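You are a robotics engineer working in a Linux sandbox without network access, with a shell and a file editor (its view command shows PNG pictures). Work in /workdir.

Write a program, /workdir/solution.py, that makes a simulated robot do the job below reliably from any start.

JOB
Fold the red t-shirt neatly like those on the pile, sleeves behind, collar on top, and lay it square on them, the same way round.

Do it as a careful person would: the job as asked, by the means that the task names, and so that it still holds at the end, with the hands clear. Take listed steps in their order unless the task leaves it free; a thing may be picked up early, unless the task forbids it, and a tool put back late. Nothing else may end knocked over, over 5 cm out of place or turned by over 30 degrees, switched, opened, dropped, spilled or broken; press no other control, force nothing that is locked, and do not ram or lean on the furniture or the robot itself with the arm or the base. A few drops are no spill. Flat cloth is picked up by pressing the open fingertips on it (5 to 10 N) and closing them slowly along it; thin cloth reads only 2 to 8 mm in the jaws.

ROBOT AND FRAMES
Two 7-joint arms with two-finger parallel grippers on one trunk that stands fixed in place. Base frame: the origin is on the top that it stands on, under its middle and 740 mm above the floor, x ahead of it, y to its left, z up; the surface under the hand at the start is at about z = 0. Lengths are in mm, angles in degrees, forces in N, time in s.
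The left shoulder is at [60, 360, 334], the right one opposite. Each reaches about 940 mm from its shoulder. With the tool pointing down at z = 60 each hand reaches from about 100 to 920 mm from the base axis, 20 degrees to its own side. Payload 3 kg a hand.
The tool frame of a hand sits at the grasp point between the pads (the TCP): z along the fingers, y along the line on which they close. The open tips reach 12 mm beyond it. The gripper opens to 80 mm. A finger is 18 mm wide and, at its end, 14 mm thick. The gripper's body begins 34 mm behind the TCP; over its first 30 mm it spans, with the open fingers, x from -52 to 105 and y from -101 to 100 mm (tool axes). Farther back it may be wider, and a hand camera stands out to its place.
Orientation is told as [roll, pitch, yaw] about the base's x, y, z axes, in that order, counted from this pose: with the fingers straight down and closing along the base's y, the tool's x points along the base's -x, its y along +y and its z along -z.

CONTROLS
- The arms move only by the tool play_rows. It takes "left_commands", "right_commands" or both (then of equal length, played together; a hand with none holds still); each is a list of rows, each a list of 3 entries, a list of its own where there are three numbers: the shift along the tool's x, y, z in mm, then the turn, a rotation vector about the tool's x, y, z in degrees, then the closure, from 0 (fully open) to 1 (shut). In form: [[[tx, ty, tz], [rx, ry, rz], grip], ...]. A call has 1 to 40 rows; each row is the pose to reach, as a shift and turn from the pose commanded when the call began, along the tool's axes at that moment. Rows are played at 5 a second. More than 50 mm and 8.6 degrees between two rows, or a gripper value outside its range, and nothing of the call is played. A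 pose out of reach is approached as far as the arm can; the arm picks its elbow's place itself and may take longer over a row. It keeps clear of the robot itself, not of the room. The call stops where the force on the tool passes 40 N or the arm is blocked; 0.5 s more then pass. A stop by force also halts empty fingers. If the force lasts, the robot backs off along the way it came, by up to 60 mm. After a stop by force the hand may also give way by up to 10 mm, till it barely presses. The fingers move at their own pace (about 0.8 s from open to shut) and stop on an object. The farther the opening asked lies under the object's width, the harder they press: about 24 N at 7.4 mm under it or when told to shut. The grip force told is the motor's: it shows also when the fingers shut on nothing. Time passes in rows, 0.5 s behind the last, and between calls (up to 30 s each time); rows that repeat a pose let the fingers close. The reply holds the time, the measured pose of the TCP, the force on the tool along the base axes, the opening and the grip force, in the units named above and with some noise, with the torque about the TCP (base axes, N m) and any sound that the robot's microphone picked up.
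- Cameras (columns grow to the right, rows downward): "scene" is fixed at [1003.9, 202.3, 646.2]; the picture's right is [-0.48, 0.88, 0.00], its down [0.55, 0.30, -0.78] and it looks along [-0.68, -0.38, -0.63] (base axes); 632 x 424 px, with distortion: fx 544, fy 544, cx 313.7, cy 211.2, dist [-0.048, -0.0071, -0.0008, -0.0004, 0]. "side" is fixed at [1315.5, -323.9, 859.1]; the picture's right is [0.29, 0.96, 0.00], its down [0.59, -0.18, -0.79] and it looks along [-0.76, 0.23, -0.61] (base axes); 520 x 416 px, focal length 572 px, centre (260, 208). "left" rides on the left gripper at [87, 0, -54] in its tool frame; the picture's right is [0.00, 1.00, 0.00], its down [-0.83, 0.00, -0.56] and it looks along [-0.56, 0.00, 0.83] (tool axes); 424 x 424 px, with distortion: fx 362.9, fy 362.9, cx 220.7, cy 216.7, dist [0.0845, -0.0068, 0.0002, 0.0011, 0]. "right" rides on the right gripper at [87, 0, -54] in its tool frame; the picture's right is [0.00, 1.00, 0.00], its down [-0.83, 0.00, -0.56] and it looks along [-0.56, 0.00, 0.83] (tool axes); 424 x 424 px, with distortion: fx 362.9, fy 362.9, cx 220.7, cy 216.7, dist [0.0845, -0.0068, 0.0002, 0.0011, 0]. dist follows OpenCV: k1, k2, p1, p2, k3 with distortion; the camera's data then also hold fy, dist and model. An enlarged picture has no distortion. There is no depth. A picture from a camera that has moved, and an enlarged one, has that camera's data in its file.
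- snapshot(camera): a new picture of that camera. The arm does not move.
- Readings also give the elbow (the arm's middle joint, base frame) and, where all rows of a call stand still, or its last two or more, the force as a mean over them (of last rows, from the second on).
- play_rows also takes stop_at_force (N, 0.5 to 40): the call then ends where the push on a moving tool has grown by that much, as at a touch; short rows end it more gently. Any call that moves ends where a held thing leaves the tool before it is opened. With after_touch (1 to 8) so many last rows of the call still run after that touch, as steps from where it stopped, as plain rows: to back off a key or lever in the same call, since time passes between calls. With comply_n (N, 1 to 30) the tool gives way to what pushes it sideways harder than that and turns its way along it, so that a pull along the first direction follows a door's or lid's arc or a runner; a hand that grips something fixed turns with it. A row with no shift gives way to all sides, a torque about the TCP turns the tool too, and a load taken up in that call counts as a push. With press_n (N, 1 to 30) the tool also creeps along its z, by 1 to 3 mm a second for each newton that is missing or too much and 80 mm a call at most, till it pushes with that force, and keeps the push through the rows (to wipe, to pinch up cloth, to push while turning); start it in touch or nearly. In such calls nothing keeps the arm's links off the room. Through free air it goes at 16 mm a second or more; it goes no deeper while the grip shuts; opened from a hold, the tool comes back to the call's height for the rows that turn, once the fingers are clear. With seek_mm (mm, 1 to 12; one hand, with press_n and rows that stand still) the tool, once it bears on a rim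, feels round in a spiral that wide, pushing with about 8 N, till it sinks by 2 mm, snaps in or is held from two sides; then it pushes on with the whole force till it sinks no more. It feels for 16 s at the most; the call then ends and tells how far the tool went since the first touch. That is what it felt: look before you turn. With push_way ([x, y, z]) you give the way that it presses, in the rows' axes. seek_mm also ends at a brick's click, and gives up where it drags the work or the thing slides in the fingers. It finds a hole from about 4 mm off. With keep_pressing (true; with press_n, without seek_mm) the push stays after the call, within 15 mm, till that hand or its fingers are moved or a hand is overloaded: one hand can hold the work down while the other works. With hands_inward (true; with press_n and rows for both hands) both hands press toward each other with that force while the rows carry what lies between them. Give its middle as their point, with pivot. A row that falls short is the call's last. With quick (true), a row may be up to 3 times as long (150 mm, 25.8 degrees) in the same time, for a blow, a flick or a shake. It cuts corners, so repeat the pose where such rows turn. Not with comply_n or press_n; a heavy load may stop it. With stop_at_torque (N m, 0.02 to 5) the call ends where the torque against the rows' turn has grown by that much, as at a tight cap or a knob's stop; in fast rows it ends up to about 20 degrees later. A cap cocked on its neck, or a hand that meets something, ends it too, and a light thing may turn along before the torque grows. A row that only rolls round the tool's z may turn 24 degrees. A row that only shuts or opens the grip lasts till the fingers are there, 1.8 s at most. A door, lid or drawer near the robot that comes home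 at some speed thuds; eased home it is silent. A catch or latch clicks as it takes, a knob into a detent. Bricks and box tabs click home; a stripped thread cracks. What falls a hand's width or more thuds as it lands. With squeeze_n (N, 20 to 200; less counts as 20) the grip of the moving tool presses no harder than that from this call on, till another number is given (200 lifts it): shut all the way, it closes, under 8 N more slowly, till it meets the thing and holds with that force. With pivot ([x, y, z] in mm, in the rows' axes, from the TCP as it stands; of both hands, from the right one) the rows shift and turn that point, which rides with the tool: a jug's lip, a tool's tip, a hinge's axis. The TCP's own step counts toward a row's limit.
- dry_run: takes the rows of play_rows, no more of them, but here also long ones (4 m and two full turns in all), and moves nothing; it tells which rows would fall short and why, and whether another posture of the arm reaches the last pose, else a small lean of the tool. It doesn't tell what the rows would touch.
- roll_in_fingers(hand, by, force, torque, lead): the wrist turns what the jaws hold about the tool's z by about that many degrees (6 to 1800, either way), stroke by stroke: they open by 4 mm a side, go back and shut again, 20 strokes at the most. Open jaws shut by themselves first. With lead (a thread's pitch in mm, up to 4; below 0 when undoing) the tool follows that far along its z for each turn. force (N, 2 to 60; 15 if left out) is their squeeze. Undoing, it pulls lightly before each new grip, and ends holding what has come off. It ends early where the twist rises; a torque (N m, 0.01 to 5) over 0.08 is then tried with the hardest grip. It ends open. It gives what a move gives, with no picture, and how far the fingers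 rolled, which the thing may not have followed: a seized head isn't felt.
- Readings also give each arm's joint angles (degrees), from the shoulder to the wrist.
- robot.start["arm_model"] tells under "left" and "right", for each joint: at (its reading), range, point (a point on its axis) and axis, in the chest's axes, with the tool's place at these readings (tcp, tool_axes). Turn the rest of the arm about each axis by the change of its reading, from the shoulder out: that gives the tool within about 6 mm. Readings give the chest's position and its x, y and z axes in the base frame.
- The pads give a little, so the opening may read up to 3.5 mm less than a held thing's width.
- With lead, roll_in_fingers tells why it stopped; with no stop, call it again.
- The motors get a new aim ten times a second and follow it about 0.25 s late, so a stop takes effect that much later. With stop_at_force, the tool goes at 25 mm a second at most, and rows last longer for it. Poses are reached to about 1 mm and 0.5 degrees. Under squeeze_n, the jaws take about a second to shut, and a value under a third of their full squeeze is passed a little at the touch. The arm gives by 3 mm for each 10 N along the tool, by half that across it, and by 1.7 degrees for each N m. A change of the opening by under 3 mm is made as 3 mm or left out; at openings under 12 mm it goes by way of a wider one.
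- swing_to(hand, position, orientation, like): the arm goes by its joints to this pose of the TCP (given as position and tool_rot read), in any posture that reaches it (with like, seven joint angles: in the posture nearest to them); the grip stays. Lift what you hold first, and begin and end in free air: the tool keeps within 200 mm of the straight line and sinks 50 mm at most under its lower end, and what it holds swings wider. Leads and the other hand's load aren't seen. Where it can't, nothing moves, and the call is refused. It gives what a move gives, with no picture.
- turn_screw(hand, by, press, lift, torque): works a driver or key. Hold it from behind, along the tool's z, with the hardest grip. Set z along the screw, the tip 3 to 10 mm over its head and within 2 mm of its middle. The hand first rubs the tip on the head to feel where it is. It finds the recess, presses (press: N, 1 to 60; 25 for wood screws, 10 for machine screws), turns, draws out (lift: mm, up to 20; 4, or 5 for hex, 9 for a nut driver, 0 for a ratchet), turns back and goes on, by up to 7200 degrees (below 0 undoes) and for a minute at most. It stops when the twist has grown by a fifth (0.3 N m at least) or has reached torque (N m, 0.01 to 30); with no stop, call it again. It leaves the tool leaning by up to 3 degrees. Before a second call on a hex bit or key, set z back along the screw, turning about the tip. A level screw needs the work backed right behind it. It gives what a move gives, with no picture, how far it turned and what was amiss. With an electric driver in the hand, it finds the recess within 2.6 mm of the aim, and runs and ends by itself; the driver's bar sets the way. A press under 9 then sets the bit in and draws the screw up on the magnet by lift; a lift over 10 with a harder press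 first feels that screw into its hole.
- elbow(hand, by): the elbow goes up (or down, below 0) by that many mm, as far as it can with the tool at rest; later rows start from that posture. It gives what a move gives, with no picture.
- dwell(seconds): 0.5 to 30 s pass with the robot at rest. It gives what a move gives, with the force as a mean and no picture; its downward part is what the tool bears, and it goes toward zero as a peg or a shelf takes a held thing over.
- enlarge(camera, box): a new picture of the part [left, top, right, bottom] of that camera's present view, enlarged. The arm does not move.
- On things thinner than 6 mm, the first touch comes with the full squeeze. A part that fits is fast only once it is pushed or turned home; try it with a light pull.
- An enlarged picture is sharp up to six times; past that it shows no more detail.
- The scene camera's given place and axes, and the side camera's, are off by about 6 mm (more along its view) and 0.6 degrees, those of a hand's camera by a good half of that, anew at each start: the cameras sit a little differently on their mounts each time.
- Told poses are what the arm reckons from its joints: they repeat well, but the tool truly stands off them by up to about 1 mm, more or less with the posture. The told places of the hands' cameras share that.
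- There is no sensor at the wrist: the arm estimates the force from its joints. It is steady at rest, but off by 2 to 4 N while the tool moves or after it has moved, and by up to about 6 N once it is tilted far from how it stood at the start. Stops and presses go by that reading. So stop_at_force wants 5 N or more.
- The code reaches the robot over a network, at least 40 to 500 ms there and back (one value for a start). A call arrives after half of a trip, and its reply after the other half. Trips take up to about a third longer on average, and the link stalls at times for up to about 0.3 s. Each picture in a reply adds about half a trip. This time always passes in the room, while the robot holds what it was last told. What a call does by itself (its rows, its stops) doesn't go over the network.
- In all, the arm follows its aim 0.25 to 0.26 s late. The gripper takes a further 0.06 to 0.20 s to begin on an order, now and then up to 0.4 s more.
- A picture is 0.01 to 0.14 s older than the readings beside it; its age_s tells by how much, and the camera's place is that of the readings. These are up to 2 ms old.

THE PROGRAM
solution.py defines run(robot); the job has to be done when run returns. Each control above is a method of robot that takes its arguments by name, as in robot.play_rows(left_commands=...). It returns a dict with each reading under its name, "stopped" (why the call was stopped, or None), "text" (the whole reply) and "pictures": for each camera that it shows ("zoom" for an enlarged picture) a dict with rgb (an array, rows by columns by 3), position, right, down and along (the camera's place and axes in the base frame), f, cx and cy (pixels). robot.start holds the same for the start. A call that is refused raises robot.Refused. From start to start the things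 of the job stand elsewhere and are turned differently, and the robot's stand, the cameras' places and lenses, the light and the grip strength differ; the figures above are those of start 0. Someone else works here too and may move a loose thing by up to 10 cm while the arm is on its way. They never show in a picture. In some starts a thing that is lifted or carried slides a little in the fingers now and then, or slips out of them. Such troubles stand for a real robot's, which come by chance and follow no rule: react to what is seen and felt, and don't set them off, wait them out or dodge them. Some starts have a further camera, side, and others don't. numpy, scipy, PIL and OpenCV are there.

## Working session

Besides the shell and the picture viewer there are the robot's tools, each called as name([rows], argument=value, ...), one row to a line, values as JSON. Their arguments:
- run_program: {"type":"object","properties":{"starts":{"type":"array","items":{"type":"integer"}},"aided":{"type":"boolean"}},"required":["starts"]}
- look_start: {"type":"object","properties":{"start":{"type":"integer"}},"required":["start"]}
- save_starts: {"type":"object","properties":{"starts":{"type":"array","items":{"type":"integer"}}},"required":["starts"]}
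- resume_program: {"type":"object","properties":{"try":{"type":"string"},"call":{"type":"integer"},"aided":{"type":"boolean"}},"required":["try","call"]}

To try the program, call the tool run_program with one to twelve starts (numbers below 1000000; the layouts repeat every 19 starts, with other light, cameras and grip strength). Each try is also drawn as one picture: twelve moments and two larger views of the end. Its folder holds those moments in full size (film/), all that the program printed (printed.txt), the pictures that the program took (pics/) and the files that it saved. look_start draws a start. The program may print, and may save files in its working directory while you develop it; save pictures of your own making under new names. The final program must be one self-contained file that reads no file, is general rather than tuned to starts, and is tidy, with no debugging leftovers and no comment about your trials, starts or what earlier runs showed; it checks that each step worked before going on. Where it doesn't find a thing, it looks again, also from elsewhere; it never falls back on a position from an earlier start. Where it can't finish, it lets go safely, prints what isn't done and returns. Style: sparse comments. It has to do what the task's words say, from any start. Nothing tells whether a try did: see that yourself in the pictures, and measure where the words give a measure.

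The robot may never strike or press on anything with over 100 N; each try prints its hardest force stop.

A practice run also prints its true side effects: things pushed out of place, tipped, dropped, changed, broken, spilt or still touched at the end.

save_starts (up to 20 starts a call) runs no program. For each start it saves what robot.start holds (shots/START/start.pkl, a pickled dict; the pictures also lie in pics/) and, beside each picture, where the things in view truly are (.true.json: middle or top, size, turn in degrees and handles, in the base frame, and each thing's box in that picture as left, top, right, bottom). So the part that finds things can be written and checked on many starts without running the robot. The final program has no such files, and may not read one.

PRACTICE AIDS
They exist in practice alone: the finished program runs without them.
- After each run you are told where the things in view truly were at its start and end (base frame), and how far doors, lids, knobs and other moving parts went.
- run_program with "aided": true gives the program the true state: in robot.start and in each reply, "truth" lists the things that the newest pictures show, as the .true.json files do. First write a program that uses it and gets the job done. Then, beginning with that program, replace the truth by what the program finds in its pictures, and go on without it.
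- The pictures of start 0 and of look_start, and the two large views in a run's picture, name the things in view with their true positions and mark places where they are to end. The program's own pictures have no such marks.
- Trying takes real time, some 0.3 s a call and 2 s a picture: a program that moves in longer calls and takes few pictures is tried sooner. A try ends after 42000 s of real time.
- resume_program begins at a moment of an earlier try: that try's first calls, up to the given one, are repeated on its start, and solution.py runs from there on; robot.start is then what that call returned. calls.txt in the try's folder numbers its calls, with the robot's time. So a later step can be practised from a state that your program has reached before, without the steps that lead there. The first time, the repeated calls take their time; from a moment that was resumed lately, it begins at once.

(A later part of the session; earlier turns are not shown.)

```bash
cd /workdir; ls; wc -l src/*; cat src/p1_motion.py src/p2_vision.py
```

```text
old
pics
runs
shots
solution.py
src
start0
w
   87 src/dbg.py
   60 src/exp.py
  212 src/p1_motion.py
  111 src/p2_vision.py
  116 src/p3_shirt.py
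  128 src/p4_plan.py
  228 src/p5_job.py
  942 total
"""Spreads the red t-shirt, folds it like those on the pile and lays it on them."""
import contextlib
import functools
import itertools

import cv2
import numpy as np
from scipy import ndimage
from scipy.spatial import cKDTree
from scipy.spatial.transform import Rotation

# A pose is (x, y, z, yaw, pitch, roll, opening) in mm and degrees.
X, Y, Z, YAW, PITCH, ROLL, GAP = range(7)
HANDS = ("left", "right")
SIDE = {"left": 1, "right": -1}
OTHER = {"left": "right", "right": "left"}
SHOULDER = {h: np.array([60.0, 360.0 * SIDE[h], 334.0]) for h in HANDS}
PARK = {h: np.array([430.0, 500.0 * SIDE[h], 260.0, -25.0 * SIDE[h], 0, 0, 80]) for h in HANDS}
PARK_JOINTS = [-21, -22, 0, 152, 0, 49, -46]
UPPER_ARM, FOREARM, WRIST_OFFSET, TOOL_LENGTH = 326.6, 392.8, 88.0, 207.0
HOVER = 100.0
EMPTY_GAP = 1.5


class Failed(Exception):
    pass


def unit(v):
    v = np.asarray(v, float)
    return v / (np.linalg.norm(v, axis=-1, keepdims=True) + 1e-9)


def length(v):
    return np.linalg.norm(v, axis=-1)


def heading(v):
    v = np.asarray(v)
    return np.degrees(np.arctan2(v[..., 1], v[..., 0]))


def way(angle):
    return np.stack([np.cos(np.radians(angle)), np.sin(np.radians(angle))], -1)


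def wrap(angle, period=360.0):
    return (angle + period / 2) % period - period / 2


def axes(poses):
    angles = poses[..., [ROLL, PITCH, YAW]]
    turned = Rotation.from_euler("xyz", angles.reshape(-1, 3), degrees=True).as_matrix()
    return turned.reshape(angles.shape + (3,)) * [-1, 1, -1]


def easy_yaw(hand, poses):
    """The yaw at which the last joint is in the middle of its range."""
    return heading(poses[..., :2] - SHOULDER[hand][:2]) - 45 * SIDE[hand]


def arm_model(hand, poses):
    """Balls that cover the arm, their radii, and the arm's margin (mm) to its own limits."""
    shoulder, tcp = SHOULDER[hand], poses[..., :3]
    tx, ty, tz = np.moveaxis(axes(poses), -1, 0)
    top = tcp - TOOL_LENGTH * tz
    elbow = shoulder + [0, 0, 300]
    for _ in range(2):
        back = elbow - top
        wrist = top + WRIST_OFFSET * unit(back - (back * tz).sum(-1, keepdims=True) * tz)
        reach = length(wrist - shoulder)[..., None]
        out = (wrist - shoulder) / reach
        along = np.clip((UPPER_ARM ** 2 - FOREARM ** 2 + reach ** 2) / (2 * reach), -UPPER_ARM, UPPER_ARM)
        elbow = shoulder + along * out + np.sqrt(UPPER_ARM ** 2 - along ** 2) * unit([0, 0, 1] - out[..., 2:] * out)
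    palm = tcp - 65 * tz
    balls = np.stack([elbow, (2 * elbow + wrist) / 3, (elbow + 2 * wrist) / 3, wrist, top, tcp - 135 * tz,
                      palm, palm + 68 * ty, palm - 68 * ty, palm + 90 * tx], -2)
    radii = np.array([85, 80, 80, 85, 58, 58, 54, 38, 38, 30])
    posts = [length(balls[..., 3:, :2] - at) - radii[3:] - radius
             for at, radius in (([0, 0], 40), (shoulder[:2], 95), (SHOULDER[OTHER[hand]][:2], 110))]
    margin = np.min([reach[..., 0] - 220, 705 - reach[..., 0], length((wrist - shoulder)[..., :2]) - 140,
                     3 * (158 - abs(poses[..., YAW] - easy_yaw(hand, poses))), np.min(posts, axis=(0, -1))], axis=0)
    return balls, radii, margin


def room(poses):
    """Margin (mm) of simultaneous hand poses to the arms' limits and to each other."""
    models = [arm_model(h, p) for h, p in poses.items()]
    margin = np.min([m[2] for m in models], axis=0)
    if len(models) == 2:
        (a, radii, _), (b, _, _) = models
        gaps = length(a[..., :, None, :] - b[..., None, :, :]) - radii - radii[:, None]
        margin = np.minimum(margin, gaps.min((-1, -2)) - 12)
    return margin


def sweep(hand, start, end, steps=12):
    """Poses from start to end that swing round the shoulder, never closer to it than the ends."""
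    share = np.linspace(0, 1, steps + 1)[1:]
    start, end = np.broadcast_arrays(start, end)
    poses = start[..., None, :] + share[:, None] * (end - start)[..., None, :]
    a, b = (p[..., None, :2] - SHOULDER[hand][:2] for p in (start, end))
    radius = length(a) + share * (length(b) - length(a))
    poses[..., :2] = SHOULDER[hand][:2] + radius[..., None] * way(heading(a) + share * (heading(b) - heading(a)))
    return poses


def changed(pose, **values):
    pose = np.array(pose, float)
    for name, value in values.items():
        pose[..., ("x", "y", "z", "yaw", "pitch", "roll", "gap").index(name)] = value
    return pose


def leaned(hand, poses):
    """Tips the tool about its closing line where that eases a pose too near to the shoulder or too far from it."""
    out = poses[..., :2] - SHOULDER[hand][:2]
    reach = np.hypot(length(out) - WRIST_OFFSET, poses[..., Z] + TOOL_LENGTH - SHOULDER[hand][Z])
    wanted = np.maximum(345 - length(out), 0) - np.maximum(reach - 675, 0)
    effect = (unit(out) * way(poses[..., YAW])).sum(-1)
    lean = np.degrees(wanted * effect / (effect ** 2 + 0.15) / TOOL_LENGTH)
    return changed(poses, pitch=np.clip(poses[..., PITCH] + lean, -10, 22))


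class Arms:
    def __init__(self, robot):
        self.robot, self.reading = robot, robot.start
        self.pose = {h: self.measured(h) for h in HANDS}

    def measured(self, hand):
        r = self.reading
        pose = np.array([*r[hand + "_position"], *r[hand + "_tool_rot"][::-1], r[hand + "_grip_width"]], float)
        return changed(pose, yaw=easy_yaw(hand, pose) + wrap(pose[YAW] - easy_yaw(hand, pose)))

    def holds(self, hand):
        return self.reading[hand + "_grip_width"] > EMPTY_GAP

    def play(self, rows, **options):
        """Plays one pose a row; tells whether all of them were reached."""
        count = len(next(iter(rows.values())))
        for part in np.array_split(np.arange(count), -(-count // 40)):
            commands = {}
            for h in rows:
                poses, frame = np.asarray(rows[h])[part], axes(self.pose[h])
                shifts = (poses[:, :3] - self.pose[h][:3]) @ frame
                turns = Rotation.from_matrix(frame.T @ axes(poses)).as_rotvec(degrees=True)
                grips = np.clip(1 - poses[:, GAP] / 80, 0, 1)
                commands[h + "_commands"] = [list(row) for row in zip(shifts.tolist(), turns.tolist(), grips.tolist())]
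            self.reading = self.robot.play_rows(**commands, **options)
            reached = not self.reading["stopped"]
            for h in rows:
                aim, now = np.array(rows[h][part[-1]], float), self.measured(h)
                off = wrap(now[YAW:GAP] - aim[YAW:GAP])
                if self.reading["stopped"] or abs(off).max() > 1.5:
                    aim[YAW:GAP] += off
                if "press_n" not in options and (length(now[:3] - aim[:3]) > 12 or abs(off).max() > 6):
                    reached = False
                aim[:3] = now[:3]
                self.pose[h] = aim
            if not reached:
                return False
        return True

    def timed(self, paths, speed):
        """Rows along the paths, easing in and out, at about that speed (mm/s) at most."""
        paths = {h: np.vstack([self.pose[h], p]) for h, p in paths.items()}
        steps = np.array([np.diff(p, axis=0) for p in paths.values()])
        turning = abs(steps[..., YAW]) + length(steps[..., PITCH:GAP])
        cost = np.maximum(length(steps[..., :3]) / (speed / 5), turning / 8.2).max(0) + 1e-6
        at = np.r_[0, np.cumsum(cost)]
        pace = np.r_[0.5, np.ones(max(0, int(np.ceil(at[-1] - 1.4)))), 0.65, 0.25]
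        times = np.cumsum(pace) / pace.sum() * at[-1]
        return {h: np.stack([np.interp(times, at, column) for column in p.T], 1) for h, p in paths.items()}

    def follow(self, paths, speed=235):
        return self.play(self.timed(paths, speed))

    def rise(self):
        """Lifts the hands off the table, and an elbow that has drifted sideways."""
        low = {h: [changed(p, z=HOVER)] for h, p in self.pose.items() if p[Z] < HOVER - 12}
        if low:
            self.follow(low)
        for h in HANDS:
            if length(arm_model(h, self.pose[h])[0][0] - self.reading[h + "_elbow"]) > 70:
                with contextlib.suppress(self.robot.Refused):
                    self.reading = self.robot.elbow(hand=h, by=150)

    def route(self, goals):
        """Paths to the goals, in the order that keeps the arms farthest apart."""
        routes = [[goals], [PARK, goals]]
        for h in HANDS:
            routes += [[{**goals, h: self.pose[h]}, goals], [{**goals, h: PARK[h]}, goals],
                       [{**self.pose, h: PARK[h]}, {**goals, h: PARK[h]}, goals]]
        options = []
        for route in routes:
            paths = {h: np.vstack([sweep(h, a[h], b[h]) for a, b in zip([self.pose] + route, route)]) for h in HANDS}
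            options.append((min(room(paths).min(), 25) - 5 * len(route), paths))
        return max(options, key=lambda option: option[0])[1]

    def travel(self, goals):
        """Takes the empty hands to the goals and parks a hand that has none."""
        goals = {**PARK, **goals}
        self.rise()
        if self.follow(self.route(goals)):
            return True
        self.rise()
        for h in sorted(HANDS, key=lambda h: length(self.pose[h][:2] - PARK[h][:2])):
            with contextlib.suppress(self.robot.Refused):
                self.reading = self.robot.swing_to(hand=h, position=PARK[h][:3].tolist(), orientation=[0, 0, PARK[h][YAW]],
                                                   like=PARK_JOINTS)
                self.pose[h] = self.measured(h)
        return self.follow(self.route(goals))


# Pictures are redrawn as seen from straight above, on a grid over the table.
CELL = 2.0
ORIGIN = np.array([-200.0, -900.0])
GRID = np.dstack(np.mgrid[0:600, 0:900]) * CELL + ORIGIN
LEAST_AREA = 8000.0


def project(picture, points):
    rays = np.asarray(points, float) - picture["position"]
    depth = rays @ picture["along"]
    depth = np.where(depth > 1, depth, np.nan)
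    x, y = rays @ picture["right"] / depth, rays @ picture["down"] / depth
    k1, k2, p1, p2, k3 = picture.get("dist", np.zeros(5))
    r = np.where(x * x + y * y < 1.5, x * x + y * y, np.nan)
    x, y = x * k + 2 * p1 * x * y + p2 * (r + 2 * x * x), y * k + p1 * (r + 2 * y * y) + 2 * p2 * x * y
    return np.stack([picture["f"] * x + picture["cx"], picture.get("fy", picture["f"]) * y + picture["cy"]], -1)


def sample(layer, points, outside=0.0):
    cells = np.moveaxis((np.asarray(points, float)[..., None, :2] - ORIGIN) / CELL, -1, 0)
    return ndimage.map_coordinates(np.asarray(layer, np.float32), cells, order=1, cval=outside)[..., 0]


def morph(mask, operation, size):
    cells = int(size / CELL) | 1
    disc = cv2.getStructuringElement(cv2.MORPH_ELLIPSE, (cells, cells))
    return cv2.morphologyEx(mask.astype(np.uint8), operation, disc) > 0


def largest(mask):
    labels, count = ndimage.label(mask)
    return labels == 1 + np.argmax(np.bincount(labels.ravel())[1:]) if count else mask


def depth_in(mask):
    """Distance (mm) to the mask's border, negative outside."""
    inside, outside = (cv2.distanceTransform(m.astype(np.uint8), cv2.DIST_L2, 5) for m in (mask, ~mask))
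    return np.where(mask, inside - 0.5, 0.5 - outside) * CELL


def area(mask):
    return mask.sum() * CELL ** 2


def resampled(polygon, spacing):
    closed = np.vstack([polygon, polygon[:1]])
    at = np.r_[0, np.cumsum(length(np.diff(closed, axis=0)))]
    count = int(at[-1] / spacing)
    marks = (np.arange(count) + 0.5) * at[-1] / count
    points = np.stack([np.interp(marks, at, column) for column in closed.T], 1)
    tangents = unit(np.roll(points, -1, 0) - np.roll(points, 1, 0))
    sense = np.sign(cv2.contourArea(points.astype(np.float32), True))
    return points, sense * tangents[:, ::-1] * [1, -1]


def outline(mask, spacing=4.0):
    """Points along the mask's border and their outward normals."""
    contours, _ = cv2.findContours(mask.astype(np.uint8), cv2.RETR_EXTERNAL, cv2.CHAIN_APPROX_NONE)
    border = max(contours, key=len)[:, 0, ::-1] * CELL + ORIGIN
    points, normals = resampled(ndimage.gaussian_filter1d(border, 1.5, axis=0, mode="wrap"), spacing)
    return points + normals * CELL / 2, normals


def middle_of(mask):
    return (GRID[mask].min(0) + GRID[mask].max(0)) / 2


def tips(mask):
    """Corners of the outline, and the share of cloth round each (small for a sharp one)."""
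    border = outline(mask)[0]
    disc = cv2.getStructuringElement(cv2.MORPH_ELLIPSE, (51, 51)).astype(np.float32)
    fullness = sample(cv2.filter2D(mask.astype(np.float32), -1, disc / disc.sum()), border)
    corner = (fullness == ndimage.minimum_filter1d(fullness, 21, mode="wrap")) & (fullness < max(0.40, fullness.min() + 0.03))
    return border[corner], fullness[corner]


def inward(mask, tip):
    cells = GRID[mask]
    return unit(cells[length(cells - tip) < 45].mean(0) - tip)


class View:
    """A hand camera's picture mapped onto a level plane, and the things told apart in it by colour."""

    def __init__(self, picture, level=4.0):
        self.picture = picture
        rgb = np.ascontiguousarray(picture["rgb"])
        pixels = project(picture, np.dstack([GRID, np.full(GRID.shape[:2], level)]))
        u, v = np.moveaxis(np.nan_to_num(pixels, nan=-9).astype(np.float32) - 0.5, -1, 0)
        self.rgb = cv2.remap(rgb, u, v, cv2.INTER_LINEAR)
        u, v = u / (rgb.shape[1] - 1), v / (rgb.shape[0] - 1)
        fingers = (v > 0.71) & (abs(u - 0.5) > 0.27)
        self.seen = (u > 0) & (u < 1) & (v > 0) & (v < 1) & ~fingers
        r, g, b = np.moveaxis(np.log(cv2.GaussianBlur(self.rgb.astype(np.float32), (0, 0), 0.6) + 6), -1, 0)
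        warm, yellow = r - g, g - b
        red = self.seen & (warm - yellow > 0.27) & (warm > 0.4)
        self.wood = self.seen & ~red & (warm + yellow > 0.43) & (yellow - warm < 0.4)
        cloth = red & morph(largest(morph(red, cv2.MORPH_OPEN, 10)), cv2.MORPH_DILATE, 10)
        self.motif = morph(morph(cloth, cv2.MORPH_CLOSE, 110) & self.seen & ~red & ~self.wood, cv2.MORPH_OPEN, 6)
        self.shirt = ndimage.binary_fill_holes(morph(cloth | self.motif, cv2.MORPH_CLOSE, 6))
        cool = self.seen & (warm < -0.04) & ~self.shirt
        self.pile = ndimage.binary_fill_holes(largest(morph(cool, cv2.MORPH_OPEN, 22)))

    def shows_all(self, mask):
        return area(mask) > LEAST_AREA and self.seen[morph(mask, cv2.MORPH_DILATE, 10)].all()

    def face_up(self):
        return area(self.motif & (depth_in(self.shirt) > 30)) > 500
```

```bash
cd /workdir; cat src/p3_shirt.py src/p4_plan.py
```

```text
# The flat shirt: across and up from the middle of its hem, in mm.
HEM, ARMPIT, CUFF_LOW, CUFF_TOP, SEAM, NECK, COLLAR, NAPE = HALF_PATTERN = np.array(
    [[158, 0], [159, 255], [204, 243], [249, 340], [137, 401], [63, 429], [52, 437], [20, 427]], float)
MIRROR = np.array([-1.0, 1.0])
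PATTERN = np.vstack([HALF_PATTERN, HALF_PATTERN[::-1] * MIRROR])
EDGE, EDGE_NORMALS = resampled(PATTERN, 8.0)


class Frame:
    """Place and direction of a shirt on the table; angle is the way from hem to collar."""

    def __init__(self, origin, angle):
        self.origin, self.angle = np.asarray(origin, float), angle
        self.up, self.across = way(angle), way(np.asarray(angle) - 90)

    def place(self, points):
        points = np.asarray(points, float)
        return self.origin + points[..., :1] * self.across + points[..., 1:2] * self.up

    def local(self, points):
        shift = np.asarray(points)[..., :2] - self.origin
        return np.stack([shift @ self.across, shift @ self.up], -1)


class Shape:
    def __init__(self, mask):
        self.border, self.normals = outline(mask)
        self.tree, self.depth = cKDTree(self.border), depth_in(mask)


class Fit(Frame):
    """The pattern laid on the part of an outline that follows it."""

    def __init__(self, shape, origin, angle):
        border, normals = shape.border, shape.normals
        for reach in (16, 12, 9, 7, 7):
            super().__init__(origin, angle)
            edge = self.place(EDGE)
            distance, nearest = shape.tree.query(edge)
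            facing = (normals[nearest] * (self.place(EDGE_NORMALS) - origin)).sum(1) > 0.85
            use = facing & (distance < reach)
            if use.sum() < 8:
                break
            middle, n = edge[use].mean(0), normals[nearest[use]]
            arms = edge[use] - middle
            system = np.c_[n, (arms[:, 0] * n[:, 1] - arms[:, 1] * n[:, 0]) / 100]
            error = ((border[nearest[use]] - edge[use]) * n).sum(1)
            step = np.linalg.solve(system.T @ system + 0.5 * np.eye(3), system.T @ error)
            angle = angle + np.degrees(step[2] / 100)
            origin = Frame(middle + step[:2], angle).place(-self.local(middle))
        self.on_edge = facing & (distance < 10)
        self.cover = sample(shape.depth, edge, -99)
        self.score = (facing * np.exp(-(distance / 7) ** 2)).mean()

    def shows(self, point, radius):
        """Share of the pattern's edge round that point, or its mirror image if less, which lies on the outline."""
        return min(self.on_edge[length(EDGE - np.multiply(point, side)) < radius].mean() for side in (1, MIRROR))

    def shows_hem(self):
        corners = self.shows(HEM, 60)
        return self.shows([0, 0], 100) > 0.5 and corners > 0.7 and self.score > 0.33 or self.shows([158, 90], 80) > 0.8 and self.score > 0.42

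    def shows_shoulders(self):
        return self.shows(SEAM, 50) > 0.55 and self.shows([0, NAPE[1]], 70) > 0.55 and self.score > 0.245


def fit_pattern(mask):
    shape = Shape(mask)
    border, normals, middle = shape.border, shape.normals, shape.border.mean(0)
    centre = np.array([0, COLLAR[1] / 2])
    peaks = []
    for angle in range(0, 360, 3):
        turned = Frame([0, 0], angle)
        i, j = np.nonzero(normals @ turned.place(EDGE_NORMALS).T > 0.97)
        shifts = border[i] - middle - turned.place(EDGE - centre)[j]
        votes = np.histogram2d(*shifts.T, bins=100, range=[[-300, 300]] * 2)[0]
        votes = cv2.GaussianBlur(votes, (0, 0), 1.0)
        cell = np.array(np.unravel_index(votes.argmax(), votes.shape))
        peaks.append((votes.max(), angle, middle + cell * 6 - 297 - turned.place(centre)))
    peaks.sort(key=lambda peak: -peak[0])
    fits = [Fit(shape, origin, angle) for _, angle, origin in peaks[:40]]
    return sorted(fits, key=lambda fit: -fit.score)


def sleeve_reach(mask, frame, side):
    cells = frame.local(GRID[mask]) * [side, 1]
    return cells[abs(cells[:, 1] - CUFF_TOP[1]) < 6, 0].max(initial=0)


def lies_flat(mask, fit):
    border = fit.local(outline(mask)[0])
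    beyond = np.array([-cv2.pointPolygonTest(PATTERN.astype(np.float32), point, True) for point in border.tolist()])
    return (fit.shows([158, 125], 105) > 0.8 and fit.shows([95, 415], 50) > 0.6
            and fit.cover[abs(EDGE[:, 0]) < 135].min() > -24 and beyond[abs(border[:, 1] - 300) > 100].max() < 16
            and min(sleeve_reach(mask, fit, side) for side in (1, -1)) > 178)


class Packet(Frame):
    """The rectangle round a folded shirt: the origin is the middle of its folded edge, up leads to the collar."""

    def __init__(self, mask, angle=None):
        cells = GRID[mask]
        _, size, turn = cv2.minAreaRect(cells.astype(np.float32))
        if angle is None:
            angle = turn + 90 * (size[1] > size[0])
            along = cells @ way(angle)
            angle += 180 * ((along > along.max() - 16).sum() > (along < along.min() + 16).sum())
        turned = Frame([0, 0], wrap(angle + wrap(turn - angle, 90)))
        low, high = turned.local(cells).min(0) - CELL / 2, turned.local(cells).max(0) + CELL / 2
        super().__init__(turned.place([(low[0] + high[0]) / 2, low[1]]), turned.angle)
        self.size = high - low
        self.middle = self.place([0, self.size[1] / 2])
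        self.corners = self.place(self.size * np.array([[-0.5, 0], [0.5, 0], [0.5, 1], [-0.5, 1]]))
        self.fullness = area(mask) / self.size.prod()


# A track lists (x, y, z, heading of the closing line) for one pinch, from above the cloth till it has let go.
TOUCH, LET_GO, PILE_TOP = 14.0, 20.0, 42.0


def waypoint(xy, z, closing):
    xy = np.asarray(xy, float)
    return np.stack(np.broadcast_arrays(xy[..., 0], xy[..., 1], z, closing), -1)


def track(*waypoints):
    waypoints = np.broadcast_arrays(*waypoints)
    above = [changed(p, z=np.maximum(HOVER, p[..., Z] + 65)) for p in (waypoints[0], waypoints[-1])]
    return np.stack([above[0], *waypoints, above[1]], -2)


def hand_choices(tracks):
    close = len(tracks) == 2 and length(tracks[0][..., :2] - tracks[1][..., :2]).min() < 200
    for hands in itertools.permutations(HANDS, len(tracks)):
        for turns in itertools.product((-90, 90), repeat=len(tracks)):
            poses, strain = {}, 0
            for hand, turn, path in zip(hands, turns, tracks):
                pose = np.concatenate([path + [0, 0, 0, turn], np.zeros(path.shape[:-1] + (3,))], -1)
                off = (pose[..., YAW] - easy_yaw(hand, pose)).mean(-1)
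                pose[..., YAW] += (wrap(off) - off)[..., None]
                poses[hand], strain = leaned(hand, changed(pose, pitch=-8 * close)), strain + abs(wrap(off))
            margin = room(poses).min(-1)
            yield np.minimum(margin, 40 - strain / 20), poses


def best_room(tracks):
    return np.max([margin for margin, _ in hand_choices(tracks)], axis=0)


def assign_hands(tracks):
    return max(hand_choices(tracks), key=lambda choice: choice[0])


def pinch_room(frame, points):
    closing = frame.angle + heading(points[1] - points[0])
    return best_room([track(waypoint(frame.place(point), TOUCH, closing)) for point in points])


def fold_track(frame, start, shift, last, steps):
    rise = max(0.38 * length(shift), 30)
    closing = frame.angle + heading(shift) - 90
    return track(*(waypoint(frame.place(start + np.array(shift) * (1 - np.cos(t)) / 2),
                            TOUCH + (last - TOUCH) * t / np.pi + rise * np.sin(t), closing)
                   for t in np.linspace(0, np.pi, steps + 1)))


# Closing the fingers draws the cloth toward them by half their opening; the folds allow for that.
def side_fold(frame, side, width, sleeve=200.0, gap=28.0, steps=8):
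    return [fold_track(frame, np.array([side * x, y]), [side * (width + gap - 2 * x - 4), 0], 24, steps)
            for x, y in ((HEM[0] - 16, 28), (sleeve - 22, CUFF_TOP[1] - 3))]


def half_fold(frame, width, grip, crease, gap=32.0, steps=8):
    shift = 2 * (crease - grip) - gap * np.sign(crease - grip)
    return [fold_track(frame, np.array([side * (width / 2 - 22), grip]), [0, shift], 34, steps) for side in (-1, 1)]


def folding_room(frame):
    folds = [side_fold(frame, side, 180, steps=2) for side in (1, -1)] + [half_fold(frame, 180, 20, 210, steps=2)]
    return np.min([best_room(tracks) for tracks in folds], axis=0)


def placements(clearance, footprint, keep=1200):
    """Frames in which the footprint lies best on the free table, and its clearance in each."""
    spots = GRID[::8, ::8][clearance[::8, ::8] > 0.55 * clearance.max()]
    angles = np.tile(np.arange(-180, 180, 7.5), len(spots))
    origins = Frame(np.repeat(spots, 48, axis=0), angles).place(-footprint.mean(0))
    rim = np.vstack([footprint, resampled(footprint, 50)[0]])
    clear = sample(clearance, Frame(origins[:, None], angles[:, None]).place(rim), -99).min(1)
    best = np.argsort(-np.minimum(clear, 25) + np.random.default_rng(0).random(len(clear)))[:keep]
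    return Frame(origins[best], angles[best]), clear[best]


def hang_tracks(frame, point, closing, drop, run):
    """Lifts one point and lays the cloth out behind it, so that the point ends at the frame's origin."""
    turned = closing + wrap(frame.angle - closing, 180)
    start = frame.place([0, -run - 20])
    return [track(waypoint(point, TOUCH, closing), waypoint(point, 200, closing), waypoint((point + start) / 2, drop + 20, turned),
                  waypoint(start, drop + 20, turned), waypoint(frame.place([0, -0.55 * run]), 0.55 * drop, turned),
                  waypoint(frame.origin, LET_GO, turned))]


def spread_tracks(frame, points, drop, run, flip, last=LET_GO):
    """Lifts two points, left and right as seen from the cloth, and lays the cloth out behind the frame's origin."""
    middle, across = np.mean(points, 0), points[1] - points[0]
    before = heading(across) + 90
    after = before + wrap(frame.angle + 180 * flip - before)
    start = frame.place([0, -run - 35])
    tracks = []
    for side, point in zip((-1, 1), points):
        def held(centre, z, share):
            angle = before + share * (after - before)
            return waypoint(centre + side * way(angle - 90) * length(across) / 2, z, angle)
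        rising = [held(middle + s * (start - middle), (0.5 + 0.5 * s ** 0.5) * (drop + 35), s) for s in (0, 0.25, 0.5, 0.75, 1)]
        tracks.append(track(waypoint(point, TOUCH, before), *rising,
                            held(frame.place([0, -0.6 * run]), 0.6 * drop + 10, 1), held(frame.origin, last, 1)))
    return tracks


def drag_tracks(packet, pile, inset, landing, lift=120.0):
    """Draws the packet by its folded edge round behind the pile and then up onto it."""
    turn = wrap(pile.angle - packet.angle)
    tail = packet.place([0, inset + 160])
    entry = pile.place([0, np.clip(pile.local(tail)[1] - 40, 330, 420)])
    waypoints = [waypoint(packet.place([0, inset]), TOUCH, packet.angle)]
    for s in np.linspace(0, 1, 9):
        angle = packet.angle + s * turn
        waypoints.append(waypoint(tail + s * (entry - tail) - 150 * way(angle), lift, angle))
    return [track(*waypoints, waypoint(pile.place([0, landing + 50]), lift, angle),
                  waypoint(pile.place([0, landing]), PILE_TOP + 24, angle))]


def lift_tracks(packet, pile, inset, landing, flip):
    angle = packet.angle + wrap(pile.angle + 180 * flip - packet.angle)
    drop = packet.size[1] - landing
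    start = packet.place([0, inset])
    return [track(waypoint(start, TOUCH, packet.angle), waypoint(packet.place([0, inset + 40]), 0.7 * drop, packet.angle),
                  waypoint(packet.place([0, inset + 140]), drop + 60, packet.angle),
                  waypoint(pile.place([0, landing + drop - 10]), drop + PILE_TOP + 45, angle),
                  waypoint(pile.place([0, landing + drop - 10]), drop + PILE_TOP + 16, angle),
                  waypoint(pile.place([0, landing + 0.4 * drop]), 0.6 * drop + PILE_TOP + 16, angle),
                  waypoint(pile.place([0, landing]), PILE_TOP + 24, angle))]
```

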